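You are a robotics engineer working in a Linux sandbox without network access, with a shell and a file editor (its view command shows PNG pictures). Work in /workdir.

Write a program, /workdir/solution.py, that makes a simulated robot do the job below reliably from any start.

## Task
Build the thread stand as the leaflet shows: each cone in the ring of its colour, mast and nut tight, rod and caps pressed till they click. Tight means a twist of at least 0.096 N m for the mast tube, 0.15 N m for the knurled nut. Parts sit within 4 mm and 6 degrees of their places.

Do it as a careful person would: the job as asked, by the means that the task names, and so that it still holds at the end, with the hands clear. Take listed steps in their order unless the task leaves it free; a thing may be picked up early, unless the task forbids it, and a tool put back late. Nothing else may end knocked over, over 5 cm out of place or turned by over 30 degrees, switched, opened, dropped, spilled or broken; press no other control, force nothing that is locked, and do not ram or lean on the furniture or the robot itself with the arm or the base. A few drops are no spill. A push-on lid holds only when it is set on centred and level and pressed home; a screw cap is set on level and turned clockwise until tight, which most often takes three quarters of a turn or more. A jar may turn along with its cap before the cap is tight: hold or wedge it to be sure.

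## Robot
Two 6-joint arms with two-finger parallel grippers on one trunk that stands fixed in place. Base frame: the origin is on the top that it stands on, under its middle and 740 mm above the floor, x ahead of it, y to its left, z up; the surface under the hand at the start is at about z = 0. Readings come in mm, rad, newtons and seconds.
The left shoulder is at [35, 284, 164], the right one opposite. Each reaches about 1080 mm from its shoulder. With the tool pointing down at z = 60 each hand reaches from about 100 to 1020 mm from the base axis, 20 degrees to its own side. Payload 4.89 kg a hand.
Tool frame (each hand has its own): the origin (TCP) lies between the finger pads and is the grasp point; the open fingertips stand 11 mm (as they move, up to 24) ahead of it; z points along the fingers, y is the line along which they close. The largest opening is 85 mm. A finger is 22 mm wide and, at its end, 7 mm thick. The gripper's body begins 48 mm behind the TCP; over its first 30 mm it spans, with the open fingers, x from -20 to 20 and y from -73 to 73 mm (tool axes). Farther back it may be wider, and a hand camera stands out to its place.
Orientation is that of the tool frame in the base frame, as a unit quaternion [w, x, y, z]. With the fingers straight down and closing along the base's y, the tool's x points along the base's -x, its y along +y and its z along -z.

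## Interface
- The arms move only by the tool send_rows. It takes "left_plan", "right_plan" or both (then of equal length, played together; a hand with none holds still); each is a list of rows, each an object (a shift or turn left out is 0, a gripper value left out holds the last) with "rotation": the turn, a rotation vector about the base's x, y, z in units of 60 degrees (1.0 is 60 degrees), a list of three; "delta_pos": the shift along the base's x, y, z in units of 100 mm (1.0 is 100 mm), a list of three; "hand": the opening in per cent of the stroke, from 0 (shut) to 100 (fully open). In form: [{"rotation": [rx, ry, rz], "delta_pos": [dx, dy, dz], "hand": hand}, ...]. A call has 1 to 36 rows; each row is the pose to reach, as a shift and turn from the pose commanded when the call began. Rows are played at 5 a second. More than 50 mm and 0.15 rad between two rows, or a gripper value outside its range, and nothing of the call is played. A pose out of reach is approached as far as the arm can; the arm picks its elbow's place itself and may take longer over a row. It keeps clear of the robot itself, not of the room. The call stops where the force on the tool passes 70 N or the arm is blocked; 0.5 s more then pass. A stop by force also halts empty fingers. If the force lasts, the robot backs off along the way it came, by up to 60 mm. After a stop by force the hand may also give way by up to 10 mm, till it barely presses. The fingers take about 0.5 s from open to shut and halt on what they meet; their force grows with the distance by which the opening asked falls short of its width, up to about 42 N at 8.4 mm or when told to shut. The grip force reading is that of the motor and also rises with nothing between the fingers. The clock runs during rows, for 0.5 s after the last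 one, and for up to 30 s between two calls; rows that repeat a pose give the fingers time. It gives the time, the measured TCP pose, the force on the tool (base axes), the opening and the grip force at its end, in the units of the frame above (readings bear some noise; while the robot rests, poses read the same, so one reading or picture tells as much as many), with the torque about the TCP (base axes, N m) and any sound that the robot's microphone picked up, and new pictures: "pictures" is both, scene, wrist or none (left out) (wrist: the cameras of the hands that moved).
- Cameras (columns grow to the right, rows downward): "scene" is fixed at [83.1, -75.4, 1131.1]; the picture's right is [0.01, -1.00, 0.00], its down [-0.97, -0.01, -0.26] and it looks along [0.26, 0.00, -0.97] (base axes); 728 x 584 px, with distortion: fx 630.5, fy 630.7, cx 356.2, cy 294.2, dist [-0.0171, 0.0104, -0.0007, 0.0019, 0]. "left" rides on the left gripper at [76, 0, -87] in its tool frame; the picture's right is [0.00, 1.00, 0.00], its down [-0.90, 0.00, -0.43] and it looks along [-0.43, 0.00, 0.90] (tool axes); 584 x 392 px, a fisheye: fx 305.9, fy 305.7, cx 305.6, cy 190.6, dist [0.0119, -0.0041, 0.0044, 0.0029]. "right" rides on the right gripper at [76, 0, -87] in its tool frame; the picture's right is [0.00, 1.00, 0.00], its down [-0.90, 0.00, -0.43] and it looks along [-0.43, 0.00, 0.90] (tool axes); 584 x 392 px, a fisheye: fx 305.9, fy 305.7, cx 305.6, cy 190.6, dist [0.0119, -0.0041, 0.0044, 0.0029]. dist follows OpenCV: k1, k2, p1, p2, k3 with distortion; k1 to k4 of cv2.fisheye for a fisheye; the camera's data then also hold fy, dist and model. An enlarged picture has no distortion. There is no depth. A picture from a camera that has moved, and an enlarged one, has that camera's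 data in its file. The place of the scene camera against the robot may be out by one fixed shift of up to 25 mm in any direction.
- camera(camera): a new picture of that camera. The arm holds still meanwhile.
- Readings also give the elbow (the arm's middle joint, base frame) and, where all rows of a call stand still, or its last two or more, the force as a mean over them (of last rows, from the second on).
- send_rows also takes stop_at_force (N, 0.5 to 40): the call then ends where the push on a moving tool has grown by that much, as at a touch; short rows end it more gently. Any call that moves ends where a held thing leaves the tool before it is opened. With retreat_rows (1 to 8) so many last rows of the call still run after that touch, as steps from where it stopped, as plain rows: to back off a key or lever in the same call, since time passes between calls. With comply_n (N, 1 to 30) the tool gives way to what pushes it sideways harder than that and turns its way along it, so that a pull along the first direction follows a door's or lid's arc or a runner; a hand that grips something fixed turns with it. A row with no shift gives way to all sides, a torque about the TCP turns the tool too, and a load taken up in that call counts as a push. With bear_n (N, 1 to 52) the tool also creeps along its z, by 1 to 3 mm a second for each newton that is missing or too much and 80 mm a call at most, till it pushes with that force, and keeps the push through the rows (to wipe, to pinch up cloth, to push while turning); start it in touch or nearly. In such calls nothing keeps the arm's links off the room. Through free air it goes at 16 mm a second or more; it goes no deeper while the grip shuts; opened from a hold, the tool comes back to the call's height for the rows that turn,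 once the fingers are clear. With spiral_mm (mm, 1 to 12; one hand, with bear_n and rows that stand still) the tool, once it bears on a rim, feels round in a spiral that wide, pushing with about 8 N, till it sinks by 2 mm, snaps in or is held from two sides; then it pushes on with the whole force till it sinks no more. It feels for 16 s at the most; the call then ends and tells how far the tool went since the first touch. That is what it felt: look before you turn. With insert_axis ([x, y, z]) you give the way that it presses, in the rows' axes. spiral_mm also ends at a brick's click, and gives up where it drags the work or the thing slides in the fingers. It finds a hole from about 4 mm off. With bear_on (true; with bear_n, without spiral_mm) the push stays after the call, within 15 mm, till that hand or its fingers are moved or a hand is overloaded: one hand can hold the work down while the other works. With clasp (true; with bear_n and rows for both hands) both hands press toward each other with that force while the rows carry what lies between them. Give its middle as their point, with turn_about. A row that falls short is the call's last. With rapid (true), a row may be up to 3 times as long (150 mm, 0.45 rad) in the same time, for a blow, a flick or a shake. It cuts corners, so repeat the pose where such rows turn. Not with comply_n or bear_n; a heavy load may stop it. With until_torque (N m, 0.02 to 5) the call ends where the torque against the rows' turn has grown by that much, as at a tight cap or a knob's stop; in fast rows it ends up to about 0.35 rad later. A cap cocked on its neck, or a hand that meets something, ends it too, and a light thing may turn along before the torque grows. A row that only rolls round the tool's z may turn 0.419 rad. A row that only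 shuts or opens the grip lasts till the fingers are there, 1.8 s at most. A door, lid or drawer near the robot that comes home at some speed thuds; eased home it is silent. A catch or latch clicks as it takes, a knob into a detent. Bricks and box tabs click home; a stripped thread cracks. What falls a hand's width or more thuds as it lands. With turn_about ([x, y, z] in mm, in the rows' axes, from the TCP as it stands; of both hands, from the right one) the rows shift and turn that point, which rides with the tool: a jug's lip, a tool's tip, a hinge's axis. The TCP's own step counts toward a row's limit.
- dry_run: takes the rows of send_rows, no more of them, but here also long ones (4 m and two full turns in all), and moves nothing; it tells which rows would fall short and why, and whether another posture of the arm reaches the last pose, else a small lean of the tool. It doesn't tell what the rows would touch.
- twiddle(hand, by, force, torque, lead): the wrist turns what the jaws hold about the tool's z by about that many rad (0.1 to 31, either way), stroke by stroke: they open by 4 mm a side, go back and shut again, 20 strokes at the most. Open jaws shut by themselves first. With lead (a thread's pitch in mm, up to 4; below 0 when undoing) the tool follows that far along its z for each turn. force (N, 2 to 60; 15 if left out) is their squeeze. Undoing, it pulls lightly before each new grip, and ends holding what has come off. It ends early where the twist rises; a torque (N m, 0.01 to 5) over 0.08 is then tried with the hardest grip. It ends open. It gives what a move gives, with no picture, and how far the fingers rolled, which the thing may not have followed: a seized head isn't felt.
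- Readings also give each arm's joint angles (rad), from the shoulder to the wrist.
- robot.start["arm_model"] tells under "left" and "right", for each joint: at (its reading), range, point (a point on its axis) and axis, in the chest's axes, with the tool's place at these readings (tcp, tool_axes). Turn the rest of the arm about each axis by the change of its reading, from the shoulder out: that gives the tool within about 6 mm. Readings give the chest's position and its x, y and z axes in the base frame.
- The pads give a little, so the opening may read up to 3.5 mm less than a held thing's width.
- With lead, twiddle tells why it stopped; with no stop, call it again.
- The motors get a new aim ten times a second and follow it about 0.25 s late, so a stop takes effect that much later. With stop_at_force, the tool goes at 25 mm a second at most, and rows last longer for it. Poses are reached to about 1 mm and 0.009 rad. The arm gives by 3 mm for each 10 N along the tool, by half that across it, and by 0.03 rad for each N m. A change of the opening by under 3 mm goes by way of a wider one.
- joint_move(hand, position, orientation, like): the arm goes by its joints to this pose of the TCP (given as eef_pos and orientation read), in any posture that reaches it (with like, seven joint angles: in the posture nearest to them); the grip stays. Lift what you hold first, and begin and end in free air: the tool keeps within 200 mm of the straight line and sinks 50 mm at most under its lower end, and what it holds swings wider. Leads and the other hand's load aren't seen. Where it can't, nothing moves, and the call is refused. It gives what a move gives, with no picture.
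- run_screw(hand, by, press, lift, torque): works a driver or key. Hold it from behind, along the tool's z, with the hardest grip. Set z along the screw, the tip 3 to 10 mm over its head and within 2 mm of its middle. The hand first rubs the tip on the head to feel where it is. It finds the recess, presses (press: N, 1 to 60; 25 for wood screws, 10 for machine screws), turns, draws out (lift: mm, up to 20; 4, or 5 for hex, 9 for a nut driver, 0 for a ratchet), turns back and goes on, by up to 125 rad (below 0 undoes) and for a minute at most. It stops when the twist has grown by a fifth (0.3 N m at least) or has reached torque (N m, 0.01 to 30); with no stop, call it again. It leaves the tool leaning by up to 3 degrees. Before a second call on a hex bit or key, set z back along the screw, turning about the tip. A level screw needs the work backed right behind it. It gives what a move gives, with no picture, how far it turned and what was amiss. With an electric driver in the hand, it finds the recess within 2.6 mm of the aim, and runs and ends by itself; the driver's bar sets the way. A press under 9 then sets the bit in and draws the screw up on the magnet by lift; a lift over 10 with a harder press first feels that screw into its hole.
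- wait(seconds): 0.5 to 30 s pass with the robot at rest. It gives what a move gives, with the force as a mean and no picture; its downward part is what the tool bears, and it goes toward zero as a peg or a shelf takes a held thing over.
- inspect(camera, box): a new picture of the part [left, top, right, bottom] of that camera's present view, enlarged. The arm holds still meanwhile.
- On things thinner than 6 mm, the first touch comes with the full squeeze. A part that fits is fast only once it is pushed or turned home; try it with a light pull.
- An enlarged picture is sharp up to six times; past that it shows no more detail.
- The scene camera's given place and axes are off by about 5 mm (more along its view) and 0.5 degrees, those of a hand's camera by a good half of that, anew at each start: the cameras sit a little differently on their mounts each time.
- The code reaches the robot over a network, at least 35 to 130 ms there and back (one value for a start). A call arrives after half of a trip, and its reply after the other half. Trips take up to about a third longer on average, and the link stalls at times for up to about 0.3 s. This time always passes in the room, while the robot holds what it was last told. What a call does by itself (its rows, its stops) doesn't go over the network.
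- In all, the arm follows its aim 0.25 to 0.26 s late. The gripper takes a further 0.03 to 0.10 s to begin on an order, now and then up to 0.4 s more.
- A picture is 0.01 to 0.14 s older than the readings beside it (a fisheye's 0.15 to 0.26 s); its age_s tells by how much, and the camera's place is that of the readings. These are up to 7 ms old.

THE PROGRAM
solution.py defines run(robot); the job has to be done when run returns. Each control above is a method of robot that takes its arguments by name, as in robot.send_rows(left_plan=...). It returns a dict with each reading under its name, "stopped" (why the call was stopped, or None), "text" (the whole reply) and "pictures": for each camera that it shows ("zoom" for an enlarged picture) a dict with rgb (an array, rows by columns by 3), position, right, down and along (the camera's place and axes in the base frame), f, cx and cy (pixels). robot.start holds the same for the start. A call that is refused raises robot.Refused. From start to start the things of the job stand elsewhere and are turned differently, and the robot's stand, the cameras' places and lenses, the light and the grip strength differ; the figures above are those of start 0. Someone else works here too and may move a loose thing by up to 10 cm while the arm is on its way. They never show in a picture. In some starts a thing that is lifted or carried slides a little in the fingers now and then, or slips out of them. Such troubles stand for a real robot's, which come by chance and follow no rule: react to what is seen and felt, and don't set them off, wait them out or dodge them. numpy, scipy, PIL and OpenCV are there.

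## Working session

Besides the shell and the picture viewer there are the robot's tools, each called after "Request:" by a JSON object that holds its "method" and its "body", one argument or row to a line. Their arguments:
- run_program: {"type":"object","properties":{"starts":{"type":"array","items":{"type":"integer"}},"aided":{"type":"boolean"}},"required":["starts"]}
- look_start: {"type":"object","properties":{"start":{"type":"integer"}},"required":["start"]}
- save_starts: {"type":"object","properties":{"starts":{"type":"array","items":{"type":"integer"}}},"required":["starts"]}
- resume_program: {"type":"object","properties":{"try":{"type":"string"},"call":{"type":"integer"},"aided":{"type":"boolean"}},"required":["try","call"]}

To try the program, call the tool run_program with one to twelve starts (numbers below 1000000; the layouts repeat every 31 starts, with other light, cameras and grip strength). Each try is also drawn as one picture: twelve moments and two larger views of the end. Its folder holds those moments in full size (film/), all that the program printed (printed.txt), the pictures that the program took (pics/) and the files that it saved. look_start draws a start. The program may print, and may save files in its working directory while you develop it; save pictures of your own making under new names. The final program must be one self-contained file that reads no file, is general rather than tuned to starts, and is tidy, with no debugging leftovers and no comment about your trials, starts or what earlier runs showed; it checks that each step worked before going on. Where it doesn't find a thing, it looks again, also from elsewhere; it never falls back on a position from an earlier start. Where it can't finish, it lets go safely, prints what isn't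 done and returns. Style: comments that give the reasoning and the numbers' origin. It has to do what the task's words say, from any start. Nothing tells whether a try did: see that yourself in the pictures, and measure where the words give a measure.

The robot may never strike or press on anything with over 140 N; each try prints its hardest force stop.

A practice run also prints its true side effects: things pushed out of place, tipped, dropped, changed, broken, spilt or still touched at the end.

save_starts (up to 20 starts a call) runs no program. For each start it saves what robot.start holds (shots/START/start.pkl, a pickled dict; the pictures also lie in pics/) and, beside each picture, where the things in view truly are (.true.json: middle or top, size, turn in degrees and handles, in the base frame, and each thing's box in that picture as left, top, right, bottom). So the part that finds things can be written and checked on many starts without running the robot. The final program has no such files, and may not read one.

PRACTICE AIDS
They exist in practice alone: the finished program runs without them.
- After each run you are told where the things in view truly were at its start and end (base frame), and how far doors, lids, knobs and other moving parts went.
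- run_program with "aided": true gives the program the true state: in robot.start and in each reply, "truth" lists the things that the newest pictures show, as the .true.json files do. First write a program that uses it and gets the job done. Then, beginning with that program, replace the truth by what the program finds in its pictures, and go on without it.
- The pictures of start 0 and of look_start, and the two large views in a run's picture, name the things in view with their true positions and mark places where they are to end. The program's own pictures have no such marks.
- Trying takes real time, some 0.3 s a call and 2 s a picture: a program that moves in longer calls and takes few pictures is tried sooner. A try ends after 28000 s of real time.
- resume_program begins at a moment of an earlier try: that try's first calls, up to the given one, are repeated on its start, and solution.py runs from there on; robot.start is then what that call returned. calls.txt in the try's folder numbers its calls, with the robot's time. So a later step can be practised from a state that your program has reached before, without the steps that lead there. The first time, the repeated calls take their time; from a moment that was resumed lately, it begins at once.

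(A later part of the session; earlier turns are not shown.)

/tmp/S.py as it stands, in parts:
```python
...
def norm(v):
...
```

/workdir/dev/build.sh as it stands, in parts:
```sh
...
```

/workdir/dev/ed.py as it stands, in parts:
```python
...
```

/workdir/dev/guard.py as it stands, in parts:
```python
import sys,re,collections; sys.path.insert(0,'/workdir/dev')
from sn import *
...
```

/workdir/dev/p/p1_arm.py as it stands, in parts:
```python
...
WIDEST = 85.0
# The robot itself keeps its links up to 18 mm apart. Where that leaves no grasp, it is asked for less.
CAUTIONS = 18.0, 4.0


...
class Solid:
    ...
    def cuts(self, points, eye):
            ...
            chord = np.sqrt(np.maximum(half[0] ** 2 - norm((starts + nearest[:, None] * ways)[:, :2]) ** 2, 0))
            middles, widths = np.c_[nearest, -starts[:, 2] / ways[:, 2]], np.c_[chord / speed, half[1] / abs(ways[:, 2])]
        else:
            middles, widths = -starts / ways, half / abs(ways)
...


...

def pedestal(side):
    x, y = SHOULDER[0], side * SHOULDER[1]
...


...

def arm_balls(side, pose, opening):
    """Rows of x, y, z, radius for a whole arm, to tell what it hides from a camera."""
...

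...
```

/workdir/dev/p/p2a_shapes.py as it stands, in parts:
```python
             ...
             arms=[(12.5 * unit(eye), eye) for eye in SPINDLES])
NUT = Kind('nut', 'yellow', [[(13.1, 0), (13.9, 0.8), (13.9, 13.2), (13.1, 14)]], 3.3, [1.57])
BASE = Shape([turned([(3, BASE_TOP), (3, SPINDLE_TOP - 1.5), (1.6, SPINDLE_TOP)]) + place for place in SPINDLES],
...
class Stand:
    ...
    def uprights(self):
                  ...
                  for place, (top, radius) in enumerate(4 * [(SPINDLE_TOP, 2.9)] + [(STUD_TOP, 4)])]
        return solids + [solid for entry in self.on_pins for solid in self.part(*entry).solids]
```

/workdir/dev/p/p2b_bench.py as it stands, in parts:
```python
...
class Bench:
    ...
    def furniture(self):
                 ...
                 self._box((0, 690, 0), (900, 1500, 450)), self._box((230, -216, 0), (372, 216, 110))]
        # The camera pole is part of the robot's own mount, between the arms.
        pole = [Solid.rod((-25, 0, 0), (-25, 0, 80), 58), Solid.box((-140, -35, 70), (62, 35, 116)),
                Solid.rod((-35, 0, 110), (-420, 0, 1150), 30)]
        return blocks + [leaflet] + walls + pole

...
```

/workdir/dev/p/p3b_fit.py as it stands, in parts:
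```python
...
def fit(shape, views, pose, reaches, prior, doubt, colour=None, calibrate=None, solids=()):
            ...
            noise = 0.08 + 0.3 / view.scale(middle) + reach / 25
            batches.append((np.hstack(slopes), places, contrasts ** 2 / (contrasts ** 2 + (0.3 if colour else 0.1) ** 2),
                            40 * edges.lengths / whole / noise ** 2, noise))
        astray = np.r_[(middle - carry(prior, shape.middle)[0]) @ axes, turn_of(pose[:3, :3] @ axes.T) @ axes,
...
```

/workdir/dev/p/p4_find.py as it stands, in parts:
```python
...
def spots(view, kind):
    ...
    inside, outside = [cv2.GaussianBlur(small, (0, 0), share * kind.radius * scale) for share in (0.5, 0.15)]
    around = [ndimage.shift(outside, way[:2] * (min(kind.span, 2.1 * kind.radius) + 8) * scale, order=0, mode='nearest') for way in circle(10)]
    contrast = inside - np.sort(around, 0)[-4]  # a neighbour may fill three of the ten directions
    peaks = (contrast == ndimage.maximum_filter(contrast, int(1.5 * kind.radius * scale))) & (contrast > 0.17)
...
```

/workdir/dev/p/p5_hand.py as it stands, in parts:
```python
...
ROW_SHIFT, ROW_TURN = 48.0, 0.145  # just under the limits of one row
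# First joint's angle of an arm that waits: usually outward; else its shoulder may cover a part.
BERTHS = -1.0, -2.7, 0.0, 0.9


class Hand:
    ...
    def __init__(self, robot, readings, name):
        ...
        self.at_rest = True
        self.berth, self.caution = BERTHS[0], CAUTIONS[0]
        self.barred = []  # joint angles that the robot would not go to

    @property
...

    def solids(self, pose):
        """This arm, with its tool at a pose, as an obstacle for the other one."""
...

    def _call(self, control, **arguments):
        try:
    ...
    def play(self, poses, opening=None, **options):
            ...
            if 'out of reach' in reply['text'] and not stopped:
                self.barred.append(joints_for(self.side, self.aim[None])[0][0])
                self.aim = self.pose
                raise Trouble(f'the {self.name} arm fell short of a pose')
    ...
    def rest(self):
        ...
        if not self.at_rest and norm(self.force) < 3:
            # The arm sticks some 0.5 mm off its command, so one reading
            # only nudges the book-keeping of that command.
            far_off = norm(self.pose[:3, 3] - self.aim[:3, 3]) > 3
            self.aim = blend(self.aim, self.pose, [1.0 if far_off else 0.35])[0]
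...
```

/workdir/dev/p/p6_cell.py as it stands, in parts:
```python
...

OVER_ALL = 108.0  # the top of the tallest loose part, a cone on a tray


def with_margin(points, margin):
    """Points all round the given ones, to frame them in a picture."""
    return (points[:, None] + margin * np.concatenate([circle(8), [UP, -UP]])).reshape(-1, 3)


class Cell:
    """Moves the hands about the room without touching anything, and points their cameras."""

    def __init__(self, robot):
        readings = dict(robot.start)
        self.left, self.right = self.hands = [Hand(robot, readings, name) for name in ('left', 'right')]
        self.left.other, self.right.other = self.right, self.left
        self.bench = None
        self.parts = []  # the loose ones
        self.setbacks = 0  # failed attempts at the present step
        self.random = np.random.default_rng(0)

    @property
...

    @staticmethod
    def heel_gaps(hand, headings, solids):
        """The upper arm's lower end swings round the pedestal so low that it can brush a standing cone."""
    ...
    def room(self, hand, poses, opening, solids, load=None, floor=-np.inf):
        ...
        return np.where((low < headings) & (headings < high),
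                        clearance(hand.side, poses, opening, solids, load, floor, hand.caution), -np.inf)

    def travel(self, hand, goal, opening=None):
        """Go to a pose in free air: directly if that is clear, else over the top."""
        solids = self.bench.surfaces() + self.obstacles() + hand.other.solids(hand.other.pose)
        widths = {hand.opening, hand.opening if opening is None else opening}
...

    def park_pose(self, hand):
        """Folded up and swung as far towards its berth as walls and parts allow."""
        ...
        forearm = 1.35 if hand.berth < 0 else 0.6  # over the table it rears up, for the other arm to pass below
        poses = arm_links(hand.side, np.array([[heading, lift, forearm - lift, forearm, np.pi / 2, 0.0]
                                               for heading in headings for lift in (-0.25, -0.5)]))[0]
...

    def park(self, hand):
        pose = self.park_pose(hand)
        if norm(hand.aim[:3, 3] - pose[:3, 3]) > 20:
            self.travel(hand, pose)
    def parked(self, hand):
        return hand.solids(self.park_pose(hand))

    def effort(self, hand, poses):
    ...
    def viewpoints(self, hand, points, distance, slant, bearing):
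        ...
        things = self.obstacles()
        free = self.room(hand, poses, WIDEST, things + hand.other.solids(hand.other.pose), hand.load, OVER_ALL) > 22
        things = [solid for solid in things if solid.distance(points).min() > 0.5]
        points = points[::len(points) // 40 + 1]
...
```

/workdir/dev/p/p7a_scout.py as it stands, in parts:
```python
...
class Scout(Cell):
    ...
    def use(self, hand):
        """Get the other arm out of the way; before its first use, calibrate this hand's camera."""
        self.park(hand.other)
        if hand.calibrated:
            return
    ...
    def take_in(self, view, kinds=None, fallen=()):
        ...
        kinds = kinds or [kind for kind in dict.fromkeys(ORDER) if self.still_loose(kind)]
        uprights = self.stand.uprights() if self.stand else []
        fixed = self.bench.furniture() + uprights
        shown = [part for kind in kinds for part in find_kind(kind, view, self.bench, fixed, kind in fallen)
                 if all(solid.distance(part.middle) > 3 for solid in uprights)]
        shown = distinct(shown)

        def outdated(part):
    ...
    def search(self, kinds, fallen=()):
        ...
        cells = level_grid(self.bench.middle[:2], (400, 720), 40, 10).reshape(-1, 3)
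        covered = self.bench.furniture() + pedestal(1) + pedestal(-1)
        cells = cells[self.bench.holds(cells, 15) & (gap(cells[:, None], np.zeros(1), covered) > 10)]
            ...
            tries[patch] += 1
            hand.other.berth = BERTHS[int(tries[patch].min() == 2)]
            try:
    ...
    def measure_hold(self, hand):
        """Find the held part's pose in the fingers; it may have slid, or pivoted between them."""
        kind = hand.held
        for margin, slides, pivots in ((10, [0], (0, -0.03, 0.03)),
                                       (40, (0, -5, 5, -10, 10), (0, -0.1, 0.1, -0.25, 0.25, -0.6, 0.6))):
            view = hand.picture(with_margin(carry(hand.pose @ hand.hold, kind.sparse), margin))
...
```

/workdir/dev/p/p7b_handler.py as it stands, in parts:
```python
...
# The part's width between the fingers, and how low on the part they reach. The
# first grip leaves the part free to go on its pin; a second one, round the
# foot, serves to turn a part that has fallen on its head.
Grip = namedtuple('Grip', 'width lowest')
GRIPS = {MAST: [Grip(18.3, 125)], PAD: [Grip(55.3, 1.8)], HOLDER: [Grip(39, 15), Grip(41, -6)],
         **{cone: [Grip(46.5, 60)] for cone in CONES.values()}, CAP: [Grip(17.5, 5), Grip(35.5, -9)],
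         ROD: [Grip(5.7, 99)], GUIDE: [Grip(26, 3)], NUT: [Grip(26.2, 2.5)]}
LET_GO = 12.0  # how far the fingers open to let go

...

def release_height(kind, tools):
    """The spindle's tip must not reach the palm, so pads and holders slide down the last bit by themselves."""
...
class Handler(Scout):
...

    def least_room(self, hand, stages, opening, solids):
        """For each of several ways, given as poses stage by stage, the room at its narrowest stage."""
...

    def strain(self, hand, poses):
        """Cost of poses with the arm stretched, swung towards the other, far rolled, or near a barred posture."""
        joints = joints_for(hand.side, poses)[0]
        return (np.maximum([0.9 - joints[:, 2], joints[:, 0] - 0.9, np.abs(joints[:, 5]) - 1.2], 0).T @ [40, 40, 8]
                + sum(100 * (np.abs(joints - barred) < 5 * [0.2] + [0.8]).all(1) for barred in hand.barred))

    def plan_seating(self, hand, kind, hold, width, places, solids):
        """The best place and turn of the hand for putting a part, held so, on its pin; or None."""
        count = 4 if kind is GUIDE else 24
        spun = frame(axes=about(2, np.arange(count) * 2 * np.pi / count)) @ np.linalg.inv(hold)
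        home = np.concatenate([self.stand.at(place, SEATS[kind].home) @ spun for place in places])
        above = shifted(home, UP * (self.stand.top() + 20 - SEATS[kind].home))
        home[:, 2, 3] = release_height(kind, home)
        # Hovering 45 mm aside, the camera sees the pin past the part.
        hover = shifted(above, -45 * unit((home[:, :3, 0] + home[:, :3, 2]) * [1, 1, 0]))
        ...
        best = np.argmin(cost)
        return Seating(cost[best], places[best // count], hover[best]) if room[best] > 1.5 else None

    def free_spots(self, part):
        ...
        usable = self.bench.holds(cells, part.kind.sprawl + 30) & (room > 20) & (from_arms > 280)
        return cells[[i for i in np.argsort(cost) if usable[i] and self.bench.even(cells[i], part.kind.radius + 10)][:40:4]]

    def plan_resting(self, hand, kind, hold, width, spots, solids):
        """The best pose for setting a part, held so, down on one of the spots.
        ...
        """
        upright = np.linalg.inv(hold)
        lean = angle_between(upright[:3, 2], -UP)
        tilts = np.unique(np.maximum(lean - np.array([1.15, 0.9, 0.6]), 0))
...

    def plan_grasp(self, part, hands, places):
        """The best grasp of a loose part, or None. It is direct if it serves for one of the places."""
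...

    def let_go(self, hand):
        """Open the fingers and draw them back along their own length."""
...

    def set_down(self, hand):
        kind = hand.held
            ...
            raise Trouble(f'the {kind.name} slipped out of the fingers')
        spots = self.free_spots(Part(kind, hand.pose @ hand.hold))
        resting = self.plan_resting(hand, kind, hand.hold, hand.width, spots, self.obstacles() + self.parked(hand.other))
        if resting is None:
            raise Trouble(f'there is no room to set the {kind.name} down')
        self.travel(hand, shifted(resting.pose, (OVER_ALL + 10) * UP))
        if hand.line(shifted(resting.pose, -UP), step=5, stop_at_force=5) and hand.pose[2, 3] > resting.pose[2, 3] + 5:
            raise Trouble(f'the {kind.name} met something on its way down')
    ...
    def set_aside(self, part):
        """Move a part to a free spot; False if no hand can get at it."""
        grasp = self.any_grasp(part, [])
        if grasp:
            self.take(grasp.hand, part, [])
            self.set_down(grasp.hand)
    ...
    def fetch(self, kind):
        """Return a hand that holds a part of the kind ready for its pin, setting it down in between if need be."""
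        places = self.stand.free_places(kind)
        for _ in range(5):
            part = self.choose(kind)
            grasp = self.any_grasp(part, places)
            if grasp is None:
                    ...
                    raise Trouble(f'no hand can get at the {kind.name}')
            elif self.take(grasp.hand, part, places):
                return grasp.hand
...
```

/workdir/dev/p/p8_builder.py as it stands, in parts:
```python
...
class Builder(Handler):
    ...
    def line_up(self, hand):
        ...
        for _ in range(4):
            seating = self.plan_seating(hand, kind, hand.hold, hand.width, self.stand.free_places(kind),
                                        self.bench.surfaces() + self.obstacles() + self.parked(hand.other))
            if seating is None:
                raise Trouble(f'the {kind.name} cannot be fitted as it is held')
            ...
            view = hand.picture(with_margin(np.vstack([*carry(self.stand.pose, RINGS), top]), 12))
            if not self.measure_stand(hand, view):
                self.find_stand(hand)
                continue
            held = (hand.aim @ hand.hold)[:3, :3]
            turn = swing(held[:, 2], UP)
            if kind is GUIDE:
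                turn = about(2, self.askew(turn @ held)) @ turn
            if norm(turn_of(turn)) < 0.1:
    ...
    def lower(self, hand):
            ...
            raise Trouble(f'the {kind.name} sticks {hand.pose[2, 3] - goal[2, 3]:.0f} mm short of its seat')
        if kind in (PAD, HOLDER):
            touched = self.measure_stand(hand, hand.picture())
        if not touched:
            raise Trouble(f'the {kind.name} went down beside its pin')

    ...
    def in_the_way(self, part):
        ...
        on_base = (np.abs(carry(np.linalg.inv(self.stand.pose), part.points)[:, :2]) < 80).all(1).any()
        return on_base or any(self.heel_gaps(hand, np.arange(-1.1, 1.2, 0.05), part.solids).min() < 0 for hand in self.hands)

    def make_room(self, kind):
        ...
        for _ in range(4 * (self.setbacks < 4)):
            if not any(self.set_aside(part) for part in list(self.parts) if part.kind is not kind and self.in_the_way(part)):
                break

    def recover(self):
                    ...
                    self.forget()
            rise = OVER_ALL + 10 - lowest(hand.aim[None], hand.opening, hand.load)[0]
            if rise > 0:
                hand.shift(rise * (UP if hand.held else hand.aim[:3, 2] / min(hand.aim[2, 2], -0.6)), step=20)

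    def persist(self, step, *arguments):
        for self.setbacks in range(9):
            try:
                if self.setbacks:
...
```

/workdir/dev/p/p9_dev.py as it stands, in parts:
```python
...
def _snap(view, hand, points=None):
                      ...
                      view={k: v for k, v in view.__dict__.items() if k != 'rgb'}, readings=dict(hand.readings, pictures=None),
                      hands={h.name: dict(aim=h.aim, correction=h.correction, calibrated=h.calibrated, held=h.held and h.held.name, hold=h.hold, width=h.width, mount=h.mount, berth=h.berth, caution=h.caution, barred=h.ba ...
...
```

```bash
cd /workdir/dev; cp -r p p_021; cat > /tmp/e1.py <<'EOF'
import sys; sys.path.insert(0,'/workdir/dev')
from ed import *
# ---- p1: the robot's guard
sub('p1','''# The robot itself keeps its links up to 18 mm apart. Where that leaves no grasp, it is asked for less.
CAUTIONS = 18.0, 4.0
''','''SELF_GAP = 30.0  # the robot refuses to bring its own parts closer together than this
''')
sub('p1','''            middles, widths = np.c_[nearest, -starts[:, 2] / ways[:, 2]], np.c_[chord / speed, half[1] / abs(ways[:, 2])]
''','''            middles = np.c_[nearest, -starts[:, 2] / ways[:, 2]]
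            widths = np.c_[chord / speed, half[1] / abs(ways[:, 2])]
''')
cut('p1','def pedestal(side):','def arm_balls(','''PEDESTALS = {side: [Solid.rod(SHOULDER * (1, side, 0), SHOULDER * (1, side, 0) + top * UP, radius, rounded)
                    for top, radius, rounded in ((50, 75, False), (182, 62, True))] for side in (1, -1)}
CAMERA_POLE = [Solid.rod((-25, 0, 0), (-25, 0, 80), 58), Solid.box((-140, -35, 70), (62, 35, 116)),
               Solid.rod((-35, 0, 110), (-420, 0, 1150), 30)]


def clearance(side, poses, opening, solids, load=None, floor=-np.inf, self_gap=SELF_GAP):
    """Free space round arm, hand and load (balls in the tool frame); -inf out of reach.

    The links are modelled more roughly than the hand, so 10 mm are held back for them, and
    `self_gap` between parts of the robot. `floor` is a level that counts as solid for hand and load.
    """
    joints, reachable = joints_for(side, poses)
    result = np.full(len(poses), -np.inf)
    if not reachable.any():
        return result
    links = arm_links(side, joints[reachable])[1]
    hand, laden = [(carry(poses[reachable], balls[:, :3]), balls[:, 3])
                   for balls in (hand_balls(opening), hand_balls(opening, load))]
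    arm, wrist = link_balls(links, list(links)[1:]), link_balls(links, list(links)[4:])
    mount = PEDESTALS[-side] + CAMERA_POLE
    own = [gap(*hand, mount + PEDESTALS[side], 70.0), gap(*wrist, PEDESTALS[side], 70.0), gap(*arm, mount, 70.0)]
    own += [link_gap(*hand, links[name]) for name in ('shoulder', 'upper arm', 'forearm')]
    own += [link_gap(*wrist, links[name]) for name in ('shoulder', 'upper arm')]
    gaps = [np.min(own, 0) - self_gap, gap(*laden, solids), gap(*arm, solids, 50.0) - 10,
            3 * gap(*link_balls(links, ['shoulder']), solids),  # it only swings, and cuts no corners
            (laden[0][..., 2] - laden[1]).min(1) - floor]
    if load is not None:
        gaps += [gap(*laden, PEDESTALS[1] + PEDESTALS[-1]), *(link_gap(*laden, links[name]) for name in list(links)[:4])]
    result[reachable] = np.min(gaps, 0)
    return result


''')
# ---- p2
sub('p2a',"""NUT = Kind('nut', 'yellow', [[(13.1, 0), (13.9, 0.8), (13.9, 13.2), (13.1, 14)]], 3.3, [1.57])""",
"""NUT = Kind('nut', 'yellow', [[(13.9, 4), (13.9, 15.2), (13.1, 16)], [(8, 0), (8, 4)]], 3.3, [1.57, 3.14])""")
sub('p2b','''        # The camera pole is part of the robot's own mount, between the arms.
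        pole = [Solid.rod((-25, 0, 0), (-25, 0, 80), 58), Solid.box((-140, -35, 70), (62, 35, 116)),
                Solid.rod((-35, 0, 110), (-420, 0, 1150), 30)]
        return blocks + [leaflet] + walls + pole''','''        return blocks + [leaflet] + walls + CAMERA_POLE''')
sub('p3b','''            batches.append((np.hstack(slopes), places, contrasts ** 2 / (contrasts ** 2 + (0.3 if colour else 0.1) ** 2),
                            40 * edges.lengths / whole / noise ** 2, noise))''','''            strengths = contrasts ** 2 / (contrasts ** 2 + (0.3 if colour else 0.1) ** 2)
            batches.append((np.hstack(slopes), places, strengths, 40 * edges.lengths / whole / noise ** 2, noise))''')
sub('p4','''    around = [ndimage.shift(outside, way[:2] * (min(kind.span, 2.1 * kind.radius) + 8) * scale, order=0, mode='nearest') for way in circle(10)]
''','''    beyond = (min(kind.span, 2.1 * kind.radius) + 8) * scale
    around = [ndimage.shift(outside, way[:2] * beyond, order=0, mode='nearest') for way in circle(10)]
''')
# ---- p5
sub('p5','''# First joint's angle of an arm that waits: usually outward; else its shoulder may cover a part.
BERTHS = -1.0, -2.7, 0.0, 0.9
''','')
sub('p5','''        self.berth, self.caution = BERTHS[0], CAUTIONS[0]
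        self.barred = []  # joint angles that the robot would not go to
''','')
cut('p5','    def solids(self, pose):','    def _call(','')
sub('p5','''                self.barred.append(joints_for(self.side, self.aim[None])[0][0])
''','')
sub('p5','''            # The arm sticks some 0.5 mm off its command, so one reading
            # only nudges the book-keeping of that command.
            far_off = norm(self.pose[:3, 3] - self.aim[:3, 3]) > 3''','''            # The arm sticks up to 3 mm off its command, so one reading
            # only nudges the book-keeping of that command.
            far_off = norm(self.pose[:3, 3] - self.aim[:3, 3]) > 6''')
# ---- p6
sub('p6','''OVER_ALL = 108.0  # the top of the tallest loose part, a cone on a tray
''','''OVER_ALL = 108.0  # the top of the tallest loose part, a cone on a tray

# One arm works while the other waits at a berth, an angle of its first joint. That is usually outward, but there
# its shoulder may cover a part. The robot's shapes are a little slimmer than those modelled here, so where nothing
# else serves, poses with a smaller gap are put to it in a dry run. Costs count roughly as rows to be played.
Arrangement = namedtuple('Arrangement', 'cost berth self_gap')
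ARRANGEMENTS = [Arrangement(cost + extra, berth, self_gap) for extra, self_gap in ((0, SELF_GAP), (150, 12.0))
                for cost, berth in ((0, -1.0), (45, -2.7), (55, 0.0), (65, 0.9))]
''')
sub('p6','''        self.setbacks = 0  # failed attempts at the present step
''','''        self.setbacks = 0  # failed attempts at the present step
        self.arrangement = ARRANGEMENTS[0]
''')
sub('p6','''    @staticmethod
    def heel_gaps(''','''    def arranged(self, plan, *arguments):
        """Choose the arrangement under which a plan comes cheapest; returns that plan's result, or None."""
        least, chosen, best = np.inf, ARRANGEMENTS[0], None
        for self.arrangement in ARRANGEMENTS:
            result = self.arrangement.cost < least and plan(*arguments)
            if result and result.cost + self.arrangement.cost < least:
                least, chosen, best = result.cost + self.arrangement.cost, self.arrangement, result
        self.arrangement = chosen
        return best

    def arm_solids(self, hand, pose):
        """An arm, with its tool at a pose, as an obstacle for the other one, which has to stay farther off than itself."""
        links = arm_links(hand.side, joints_for(hand.side, pose[None])[0])[1]
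        grip, camera = carry(pose, np.array([[0, 0, -45.0], [40, 0, -90]]))
        return [Solid.rod(grip, camera, 85, rounded=True)] + [
            Solid.rod(a[0], b[0], radius + 1.4 * self.arrangement.self_gap, rounded=True)
            for a, b, radius in links.values()]

    @staticmethod
    def heel_gaps(''')
sub('p6','load, floor, hand.caution), -np.inf)','load, floor, self.arrangement.self_gap), -np.inf)')
sub('p6','self.obstacles() + hand.other.solids(hand.other.pose)','self.obstacles() + self.arm_solids(hand.other, hand.other.pose)')
sub('p6','''        free = self.room(hand, poses, WIDEST, things + hand.other.solids(hand.other.pose), hand.load, OVER_ALL) > 22
''','''        other_arm = self.arm_solids(hand.other, hand.other.pose)
        free = self.room(hand, poses, WIDEST, things + other_arm, hand.load, OVER_ALL) > 22
''')
cut('p6','    def park_pose(self, hand):','        poses = arm_links(hand.side, np.array([[heading, lift, forearm','''    def rise(self, hand, least=0.0):
        """Come up over the loose parts, straight or back along the fingers, as far as there is room."""
        height = max(OVER_ALL + 10 - lowest(hand.aim[None], hand.opening, hand.load)[0], least)
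        ways = [UP, hand.aim[:3, 2] / min(hand.aim[2, 2], -0.55)][::1 if hand.held else -1]
        if height <= 0:
            return None
        for share, way in itertools.product((1, 0.7, 0.4), ways[:1] if hand.held in (MAST, ROD) else ways):
            poses = shifted(hand.aim, np.outer(np.linspace(0, share * height, 6), way))
            room = clearance(hand.side, poses, hand.opening, self.obstacles(), self_gap=0)
            if room.min() >= min(room[0] - 2, 0) and hand.may_play(poses[1:]):
                return hand.line(poses[-1], step=18)
        return None

    def park_pose(self, hand, berth=None):
        """Folded up and swung as far towards the berth as walls and parts allow."""
        berth = self.arrangement.berth if berth is None else berth
        headings = np.clip(np.arange(0.9, berth - 0.05, -0.1), *np.add(self.swing_range(hand), (0.03, -0.03)))
        forearm = 1.35 if berth < 0 else 0.6  # over the table it rears up, for the other arm to pass below
''')
sub('p6','''    def park(self, hand):
        pose = self.park_pose(hand)
''','''    def park(self, hand, berth=None):
        pose = self.park_pose(hand, berth)
''')
sub('p6','''        return hand.solids(self.park_pose(hand))
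''','''        return self.arm_solids(hand, self.park_pose(hand))

    def give_way(self, hand):
        """Park the other arm; if this one is in its way, this one withdraws first."""
        try:
            self.park(hand.other)
        except Trouble:
            self.park(hand, ARRANGEMENTS[0].berth)
            self.park(hand.other)
''')
# ---- p7a
sub('p7a','''        self.park(hand.other)
        if hand.calibrated:''','''        self.give_way(hand)
        if hand.calibrated:''')
sub('p7a','self.bench.furniture() + pedestal(1) + pedestal(-1)','self.bench.furniture() + PEDESTALS[1] + PEDESTALS[-1]')
sub('p7a','hand.other.berth = BERTHS[int(tries[patch].min() == 2)]','self.arrangement = ARRANGEMENTS[int(tries[patch].min() == 2)]')
sub('p7a','''        uprights = self.stand.uprights() if self.stand else []
        fixed = self.bench.furniture() + uprights
        shown = [part for kind in kinds for part in find_kind(kind, view, self.bench, fixed, kind in fallen)
                 if all(solid.distance(part.middle) > 3 for solid in uprights)]
        shown = distinct(shown)
''','''        fixed = self.bench.furniture() + (self.stand.uprights() if self.stand else [])
        shown = distinct([part for kind in kinds for part in find_kind(kind, view, self.bench, fixed, kind in fallen)
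                          if not (self.stand and self.stand.claims(part))])
''')
sub('p2a','''        return solids + [solid for entry in self.on_pins for solid in self.part(*entry).solids]
''','''        return solids + [solid for entry in self.on_pins for solid in self.part(*entry).solids]

    def claims(self, part):
        """Whether a seemingly loose part is really one on a pin, or the white inside of a ring."""
        pins = carry(self.pose, SPINDLES[:, None] + np.outer(np.arange(BASE_TOP, SPINDLE_TOP, 2), UP))
        return part.distance(pins) < -4 or any(solid.distance(part.middle) < 3 for solid in self.uprights())
''')
# ---- p7b
sub('p7b','''# first grip leaves the part free to go on its pin; a second one, round the
# foot, serves to turn a part that has fallen on its head.''','''# first grip leaves the part free to go on its pin; a second one, round the
# foot, serves to turn a part that has fallen on its head, or to pull one clear.''')
cut('p7b','GRIPS = {','LET_GO =','''GRIPS = {MAST: [Grip(18.3, 125)], PAD: [Grip(55.3, 1.8)], HOLDER: [Grip(39, 15), Grip(41, -6)],
         **{cone: [Grip(46.5, 60), Grip(54, 15)] for cone in CONES.values()}, CAP: [Grip(17.5, 5), Grip(35.5, -9)],
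         ROD: [Grip(5.7, 99)], GUIDE: [Grip(26, 3)], NUT: [Grip(26.2, 4.5), Grip(26.2, -16)]}
''')
sub('p7b','''def release_height(''','''def meets_palm(kind, tool, width):
    """Whether the part would meet more of the gripper than its fingers."""
    balls = hand_balls(width)
    balls = balls[balls[:, 2] < -30]
    return gap(carry(tool[None], balls[:, :3]), balls[:, 3], Part(kind, frame()).solids)[0] < 0


def release_height(''')
sub('p7b','''    def least_room(self''','''    def __init__(self, robot):
        super().__init__(robot)
        self.barred = []  # (hand, berth of the other, pose) that the robot has refused in the present step

    def least_room(self''')
cut('p7b','    def strain(self','        count = 4 if kind is GUIDE else 24','''    def strain(self, hand, poses):
        """Cost of poses with the arm stretched, swung towards the other or far rolled; endless near a barred one."""
        joints = joints_for(hand.side, poses)[0]
        cost = np.maximum([0.9 - joints[:, 2], joints[:, 0] - 0.9, np.abs(joints[:, 5]) - 1.2], 0).T @ [40, 40, 8]
        for barred_hand, berth, pose in self.barred:
            if (barred_hand, berth) == (hand, self.arrangement.berth):
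                apart = np.linalg.inv(pose) @ poses
                cost[(norm(apart[:, :3, 3]) < 20) & (norm(turn_of(apart[:, :3, :3])) < 0.2)] = np.inf
        return cost

    def plan_seating(self, hand, kind, hold, width, things):
        """The best place and turn of the hand for putting a part, held so, on its pin; or None."""
        places, solids = self.stand.free_places(kind), things + self.bench.surfaces() + self.parked(hand.other)
''')
sub('p7b','''        return Seating(cost[best], places[best // count], hover[best]) if room[best] > 1.5 else None''',
'''        return Seating(cost[best], places[best // count], hover[best]) if cost[best] < np.inf else None''')
sub('p7b','''        return cells[[i for i in np.argsort(cost) if usable[i] and self.bench.even(cells[i], part.kind.radius + 10)][:40:4]]

    def plan_resting(self, hand, kind, hold, width, spots, solids):''','''        order = [i for i in np.argsort(cost) if usable[i] and self.bench.even(cells[i], part.kind.radius + 10)]
        return cells[order[:40:4]]

    def plan_resting(self, hand, kind, hold, width, spots, things):''')
sub('p7b','''        upright = np.linalg.inv(hold)
''','''        upright, solids = np.linalg.inv(hold), things + self.parked(hand.other)
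''')
cut('p7b','    def plan_grasp(self','    def let_go(self','''    def sequel(self, hand, kind, hold, width, for_pin, spots, things):
        """What a grip is good for: its extra cost, and whether the part can go straight to its pin."""
        if for_pin and self.plan_seating(hand, kind, hold, width, things):
            return 0.0, True
        resting = self.plan_resting(hand, kind, hold, width, spots, things)
        return resting.cost if resting else np.inf, False

    def plan_grasp(self, part, hands, for_pin):
        """The best grasp of a loose part, or None. If it is not direct, the part has to be set down again."""
        kind, best = part.kind, None
        count = 4 if kind is GUIDE else 16 if kind is HOLDER else 24
        yaws = np.arange(count) * 2 * np.pi / count
        on_one_rib = 8 * (kind is HOLDER) * (np.arange(count) % 2 == 0)
        spots, surfaces, things = self.free_spots(part), self.bench.surfaces(), self.obstacles(without=part)
        solids = {hand: things + self.parked(hand.other) for hand in hands}
        leans = (np.arange(-3, 4) if kind is GUIDE else np.r_[-6, -3:10]) * np.pi / 12
        options = sorted((35 * abs(lean) + 20 * number + (11 - depth) + 2.5 * (9 - play), number, lean, depth, play)
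                         for number in range(len(GRIPS[kind])) for lean in leans for play in (9, 4)
                         for depth in ((11, 5) if lean else (11,)) if number or lean < 1.6)
        sequels = {}
        for (fixed_cost, number, lean, depth, play), hand in itertools.product(options, hands):
            if best and fixed_cost > best.cost:
                break
            grip = GRIPS[kind][number]
            opening, tools = grip.width + 2 * play + 2, tool_on(grip, yaws, lean, depth)
            steep = (part.pose @ tools)[:, 2, 2] < -0.55
            if not steep.any() or (grip.lowest < 0 and lean < 1.6) or meets_palm(kind, tools[0], grip.width):
                continue
            poses = part.pose @ tools[steep]
            # The approach begins above all loose parts; mast and rod have to leave their blocks straight upward.
            back = np.minimum((OVER_ALL + 12 - lowest(poses, opening)) / poses[:, 2, 2], -60)[:, None] * poses[:, :3, 2]
            stages = [shifted(poses, share * back) for share in (0, 0.15, 0.35, 0.6, 1)]
            room = self.least_room(hand, stages + [shifted(poses, 45 * UP)] * (kind in (MAST, ROD)), opening, solids[hand])
            if room.max() < 2.5:
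                continue
            ground = np.minimum(self.room(hand, poses, grip.width, surfaces),
                                self.room(hand, poses, min(opening + 5, WIDEST), surfaces))
            cost = (fixed_cost + on_one_rib[steep] + 0.4 * self.effort(hand, stages[-1]) + self.strain(hand, poses)
                    + 2 * np.maximum(12 - room, 0) + 8 * np.maximum(0.5 - ground, 0) + 30 * np.abs(poses[:, 2, 1]))
            cost = np.where((room > 2.5) & (ground > -1.5), cost, np.inf)
            i = np.argmin(cost)
            if cost[i] >= (best.cost if best else np.inf):
                continue
            if (hand, number, lean) not in sequels:
                # The nut is turned by the wrist, so it has to be held squarely.
                fit_for_pin = for_pin and not number and lean > -0.6 and not (kind is NUT and lean)
                sequels[hand, number, lean] = self.sequel(hand, kind, np.linalg.inv(poses[i]) @ part.pose, grip.width,
                                                          fit_for_pin, spots, things)
            extra, direct = sequels[hand, number, lean]
            extra += 50 * (for_pin and not direct)
            if cost[i] + extra < (best.cost if best else np.inf):
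                best = Grasp(cost[i] + extra, hand, poses[i], stages[-1][i], grip.width, opening, direct)
        return best

    def close_on(self, hand, part, pose, width):
        """Go in gently from the approach pose and shut the fingers."""
        if hand.line(pose, step=5, stop_at_force=8):
            if norm(hand.pose[:3, 3] - pose[:3, 3]) > 3:
                raise Trouble(f'the fingers met something on their way to the {part.kind.name}')
            hand.shift(3 * UP)  # they touched the ground
        # The tips advance as they shut, so empty fingers must not shut all the way this near to the ground.
        for opening in (max(width - 7, 0), 0):
            hand.set_opening(opening)
            if abs(hand.opening - width) > min(5.0, width / 2):
                shut_at = hand.opening
                hand.set_opening(min(max(width, shut_at) + LET_GO, WIDEST))
                raise Trouble(f'the fingers shut to {shut_at:.0f} mm, not on the {part.kind.name}')
        # The fingers centre the part and bring its axis into their middle plane.
        hold = np.linalg.inv(hand.pose) @ part.pose
        hand.hold = frame(hold[:3, 3] * [1, 0, 1], swing(hold[:3, 2], unit(hold[:3, 2] * [1, 0, 1])) @ hold[:3, :3])
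        hand.held, hand.width = part.kind, hand.opening

    def take(self, hand, part, for_pin):
        """Look at a part twice, grip it and lift it; returns whether it can go straight to its pin."""
        self.use(hand)
        part, view = self.look_again(hand, part)
        for attempt in range(8):
            grasp = self.plan_grasp(part, [hand], for_pin)
            if grasp is None:
                break
            self.travel(hand, grasp.approach, grasp.opening)
            if attempt == 0:
                part = self.pin_down(part, [view, hand.picture(with_margin(part.points, 15))])
            elif hand.may_play(blend(hand.aim, grasp.pose, np.linspace(0.15, 1.02, 7))):
                self.close_on(hand, part, grasp.pose, grasp.width)
                self.parts.remove(part)
                if self.rise(hand, 45):
                    raise Trouble(f'the {part.kind.name} does not come up')
                return grasp.direct
            else:
                self.barred.append((hand, self.arrangement.berth, grasp.pose))
        raise Trouble(f'the {hand.name} hand cannot get at the {part.kind.name}')

''')
cut('p7b','        spots = self.free_spots(Part(kind, hand.pose @ hand.hold))','        if hand.line(shifted(resting.pose, -UP)','''        spots = self.free_spots(Part(kind, hand.pose @ hand.hold))
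        resting = self.replan(self.plan_resting, hand, spots, self.obstacles())
        if resting is None:
            raise Trouble(f'there is no room to set the {kind.name} down')
        self.travel(hand, shifted(resting.pose, (OVER_ALL + 10) * UP))
''')
sub('p7b','''    def set_down(self, hand):''','''    def replan(self, plan, hand, *arguments):
        """Plan for the held part; the other arm changes its berth only if it has to."""
        arguments = hand, hand.held, hand.hold, hand.width, *arguments
        result = plan(*arguments) or self.arranged(plan, *arguments)
        self.give_way(hand)
        return result

    def set_down(self, hand):''')
sub('p7b','''        grasp = self.any_grasp(part, [])
        if grasp:
            self.take(grasp.hand, part, [])''','''        grasp = self.arranged(self.plan_grasp, part, self.hands, False)
        if grasp:
            self.take(grasp.hand, part, False)''')
sub('p7b','''        places = self.stand.free_places(kind)
        for _ in range(5):
            part = self.choose(kind)
            grasp = self.any_grasp(part, places)''','''        for _ in range(5):
            part = self.choose(kind)
            grasp = self.arranged(self.plan_grasp, part, self.hands, True)''')
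sub('p7b','elif self.take(grasp.hand, part, places):','elif self.take(grasp.hand, part, True):')
# ---- p8
sub('p8','''            seating = self.plan_seating(hand, kind, hand.hold, hand.width, self.stand.free_places(kind),
                                        self.bench.surfaces() + self.obstacles() + self.parked(hand.other))
''','''            seating = self.replan(self.plan_seating, hand, self.obstacles())
''')
sub('p8','''        kind = hand.held
        for _ in range(4):
            seating''','''        kind, just_seen = hand.held, False
        for _ in range(4):
            seating''')
sub('p8','''            if not self.measure_stand(hand, view):
                self.find_stand(hand)
                continue
            held''','''            if not (self.measure_stand(hand, view) or just_seen):
                # If it is found where it was, it only does not show past the held part.
                before = self.stand.pose
                self.find_stand(hand)
                just_seen = norm(self.stand.pose[:3, 3] - before[:3, 3]) < 3
                continue
            held''')
sub('p8','''            if kind is GUIDE:
                turn = about(2, self.askew(turn @ held)) @ turn''','''            if kind is GUIDE:  # it ends up about 2 degrees farther anticlockwise once the nut is tight
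                turn = about(2, self.askew(turn @ held) - 0.03) @ turn''')
sub('p8','''        if kind in (PAD, HOLDER):
            touched = self.measure_stand(hand, hand.picture())
        if not touched:
            raise''','''        if not (touched or self.clicked(hand) or self.measure_stand(hand, hand.picture())):
            raise''')
sub('p8','''            rise = OVER_ALL + 10 - lowest(hand.aim[None], hand.opening, hand.load)[0]
            if rise > 0:
                hand.shift(rise * (UP if hand.held else hand.aim[:3, 2] / min(hand.aim[2, 2], -0.6)), step=20)
''','''            self.rise(hand)
''')
sub('p8','''        return on_base or any(self.heel_gaps(hand, np.arange(-1.1, 1.2, 0.05), part.solids).min() < 0 for hand in self.hands)
''','''        headings = np.arange(-1.1, 1.2, 0.05)
        return on_base or any(self.heel_gaps(hand, headings, part.solids).min() < 0 for hand in self.hands)
''')
sub('p8','''            if not any(self.set_aside(part) for part in list(self.parts) if part.kind is not kind and self.in_the_way(part)):
                break''','''            others = [part for part in self.parts if part.kind is not kind]
            if not any(self.set_aside(part) for part in others if self.in_the_way(part)):
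                break''')
sub('p8','''    def persist(self, step, *arguments):
        for''','''    def persist(self, step, *arguments):
        self.barred = []
        for''')
EOF
python3 /tmp/e1.py && ./build.sh; cat plan_test.py | head -60; sed -n 1,60p guard.py | cut -c1-200
```

```text
long lines: [295, 1210, 1739, 2022]
# whole flow on the kinematic stand-in, perception replaced by the truth
import sys,time,json,traceback,io,contextlib; sys.path.insert(0,'/workdir/dev')
from ds import *
from fake import Fake
S=build()
def world(st,T,rng):
    b=T[0]; yc=min((-170,-120,-70,-20,30,80,130,180),key=lambda y:abs(y-YC[st])); bench=S.Bench((317 if st in (7,28,29) else 367,yc))
    stand=S.Stand(S.frame(b['centre'][:2]+[0],S.about(2,np.radians(b['yaw'])))); stand.colours=S.COLOURS
    parts=[S.Part(k,k.resting(bench.block(k.name))) for k in (S.MAST,S.ROD)]; cones=list(S.CONES.values())
    for t in T[1:]:
        k=cones.pop() if t['name']=='thread cone' else {'felt pad':S.PAD,'cone holder':S.HOLDER,'spool cap':S.CAP,'thread guide':S.GUIDE}.get(t['name'])
        if k is None: continue
        c=np.array(t['centre'],float); tilt=np.radians(t['tilt']); hd=np.radians(t['yaw'])
        if 0<tilt<1: d=-(bench.level(c+25*S.circle(16))@S.circle(16)); hd=np.arctan2(d[1],d[0])
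        A=S.about(2,hd)@S.about(1,1.65 if tilt>1 else tilt); parts.append(S.Part(k,S.frame(c-A@k.middle,A)))
    for k in dict.fromkeys(S.ORDER):
        while sum(p.kind is k for p in parts)<S.ORDER.count(k):
            side=1 if k in (S.PAD,S.NUT,*S.CONES.values()) else -1
            c=np.array([rng.uniform(80,650),yc+side*rng.uniform(0,540),0]); c[2]=bench.level(c); p=S.Part(k,k.resting(c))
            if bench.holds(c,40) and min(s.distance(p.points).min() for s in bench.furniture()+S.pedestal(1)+S.pedestal(-1)+[stand.plate()]+[s for q in parts for s in q.solids])>18 and (k.height<50 or S.norm(abs(c[:2])-(60,420))>250): parts.append(p)
    return bench,stand,parts
YC=[-72,-171,136,130,-169,80,30,-20,29,-70,-176,131,31,30,130,130,131,129,30,-71,-172,-171,-170,32,-71,-73,30,-175,184,28,130]
class B(S.Builder):
    def find_stand(s,hand):
        s.look_at(hand,s.W[1].pose[:3,3]+110*S.circle(16)+20*S.UP,130,500); s.bench.stand=s.W[1]
    def take_in(s,view,kinds=None,fallen=()):
        shown=[p for p in s.W[2] if (kinds is None or p.kind in kinds) and S.support(p.kind,view,p.pose,s.bench.furniture())[1]>.7]
        s.parts=S.distinct(shown+s.parts); return shown
    def pin_down(s,part,views):
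        assert S.support(part.kind,views[1],part.pose)[1]>.6,'second view'
        return part
    def measure_hold(s,hand): pass
    def measure_stand(s,hand,view):
        v=S.support(S.BASE,view,s.stand.pose,s.screens(hand))[1]
        if v<.1: print('base hidden',round(v,2),s.to_do[0].name)
        return True
    def measure_pin(s,hand,place): return s.stand.at(place,S.SEATS[hand.held].pin)[:3,3]
    def close_on(s,hand,part,pose,width):
        hand.robot.block=width; super().close_on(hand,part,pose,width); s.W[2].remove(part)
        lean=np.degrees(np.arccos(min(1,-hand.hold[2,2])))
        if lean>35: print(part.kind.name,hand.name[0],part.middle.round()[:2],round(lean))
    def set_down(s,hand): super().set_down(hand); s.W[2].append(s.parts[-1]); print('-> aside',s.parts[-1].middle.round())
    def lower(s,hand):
        try: super().lower(hand)
        except S.Trouble: hand.shift(6*S.UP)
    def press(s,hand): s.let_go(hand); return True
    def screw(s,hand): return hand.hold[2,2]<-.99
    def inspect_seat(s,hand,kind,place):
        s.measure_stand(hand,s.look_at(hand,s.stand.part(kind,place).points,15,240,.4)); return s.stand.part(kind,place)
class F(Fake):
    block=0
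    def send_rows(s,**k):
        super().send_rows(**k)
        for h in ('left','right'):
            if s.st[h+'_grip_width']==0: s.st[h+'_grip_width']=s.block
        return dict(s.st,stopped=None,text='')
if __name__=='__main__':
  for st in [int(a) for a in sys.argv[1:]]:
    r=F(S,st); b=B(r); b.W=world(st,r.start['truth'],np.random.default_rng(st)); t0=time.time()
    S.find_bench=lambda v:b.W[0]; S.fit_base=lambda v,p,*a,**k:(p,1); S.ring_colours=lambda *a:S.COLOURS
import sys,re,collections; sys.path.insert(0,'/workdir/dev')
from sn import *
S=build()
D=pickle.load(open('/workdir/runs/022_start0/probe.pkl','rb'))
B=[]; OK=[]; C=collections.Counter()
for tag,poses,op,lp,text in D:
    m=re.search(r'\(row (\d+): ([^;]*); short by ([\d.]+) mm and ([\d.]+)',text)
    if not m: C[tag,text[:20]]+=1; OK.append((tag,poses[-1],op,lp)); continue
    i=int(m.group(1))-1; why=m.group(2); C[tag,why[-22:],i>10]+=1
    if i>10:
        way=S.unit(poses[i,:3,3]-poses[i-1,:3,3]); B.append((tag,why,S.shifted(poses[i],-way*float(m.group(3))),op,lp,float(m.group(3)),float(m.group(4))))
def gaps(P_,op,lp):
    P_=P_[None]; J=S.joints_for(-1,P_)[0]; L=S.arm_links(-1,J)[1]; Bl=S.hand_balls(op); H=S.carry(P_,Bl[:-3,:3]),Bl[:-3,3]
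    L2=S.arm_links(1,S.joints_for(1,lp[None])[0])[1]; G={}
    parts={'hand':H,'cam':(S.carry(P_,Bl[-3:,:3]),Bl[-3:,3]),**{q:S.link_balls(L,[q]) for q in L}}
    for a in ('hand','cam','wrist 1','wrist 2','wrist 3'):
        for b in ('shoulder','upper arm'): G[a+'/'+b]=S.link_gap(*parts[a],L[b])[0]
        G[a+'/ped']=S.gap(*parts[a],S.pedestal(-1),200.)[0]; G[a+'/o ped']=S.gap(*parts[a],S.pedestal(1),200.)[0]
    for a in parts:
        for b in L2: G[a+'/o '+b]=S.link_gap(*parts[a],L2[b])[0]
    return J[0],G
if __name__=='__main__':
    for k,v in sorted(C.items(),key=str): print(k,v)
    T=collections.defaultdict(list)
    for tag,why,p,op,lp,sh,an in B:
        if tag=='trunk' or 'meet' not in why: continue
        J,G=gaps(p,op,lp); a=min(G,key=G.get)
        if J[2]<2.74: T[why[-9:],a].append(G[a])
    for k,v in sorted(T.items()): print(k,len(v),np.percentile(v,[0,10,50,90,100]).round())
```

```bash
cd /workdir/dev; export OMP_NUM_THREADS=1 OPENBLAS_NUM_THREADS=1; sed -i 's/S.pedestal(1)/S.PEDESTALS[1]/g; s/S.pedestal(-1)/S.PEDESTALS[-1]/g' plan_test.py guard.py; sed -i 's/, berth=h.berth, caution=h.caution, barred=h.barred//' p/p9_dev.py
(python3 plan_test.py 4 7 24 27 28 8 5 0 10 18 12 29 > /tmp/pt1.txt 2>&1 &)
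cat > /tmp/t1.py <<'EOF'
import sys; sys.path.insert(0,'/workdir/dev')
from sn import *
S=build()
# nut: refit in-hand with the new model; compare foot z with the old one
import re
for run in sorted(glob.glob('/workdir/runs/021_start*')):
    for s in snaps(run):
        h=s['hands'][s['hand']]
        if h['held']=='nut' and s['who']=='measure_hold':
            v=view(S,s); b,hand=state(S,s); tool=hand.pose_in(v)
            f=S.best_fit(S.NUT,[v],[tool@hand.hold@S.frame((0,0,-2))],(1.5,1.5,1.5,.04,.04,.1))
            txt=open(run+'/out.txt').read().split('\n'); i=[k for k,l in enumerate(txt) if l.startswith(f"[{s['n']} ") and 'measure_hold' in l]
            if not i: continue
            touch=[re.search(r'foot z([\d.]+)',l).group(1) for l in txt[i[0]:i[0]+14] if 'foot z' in l]
            print(run[-2:],s['n'],'new',(np.linalg.inv(tool)@f.pose)[:3,3].round(1),round(f.merit,2),'old',txt[i[0]].split('measure_hold')[1][:34],touch)
EOF
python3 /tmp/t1.py
```

```text
35 897 new [ 0.2 -0.8 29.2] 0.93 old  m0.96 foot[-0.8, -0.7, 27.9] d[-0 ['264.1', '260.1', '260.1']
38 1025 new [ 0.3 -0.6 28.4] 0.97 old  m0.96 foot[-1.0, -0.6, 27.8] d[-0 ['264.9', '260.8', '260.6']
39 1137 new [ 1.3  0.5 28. ] 0.95 old  m0.93 foot[0.1, 0.4, 27.0] d[-0.4 ['264.9', '261.0', '261.0']Traceback (most recent call last):
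  File "/tmp/t1.py", line 14, in <module>
    touch=[re.search(r'foot z([\d.]+)',l).group(1) for l in txt[i[0]:i[0]+14] if 'foot z' in l]
           ^^^^^^^^^^^^^^^^^^^^^^^^^^^^^^^^^^^^
AttributeError: 'NoneType' object has no attribute 'group'
```

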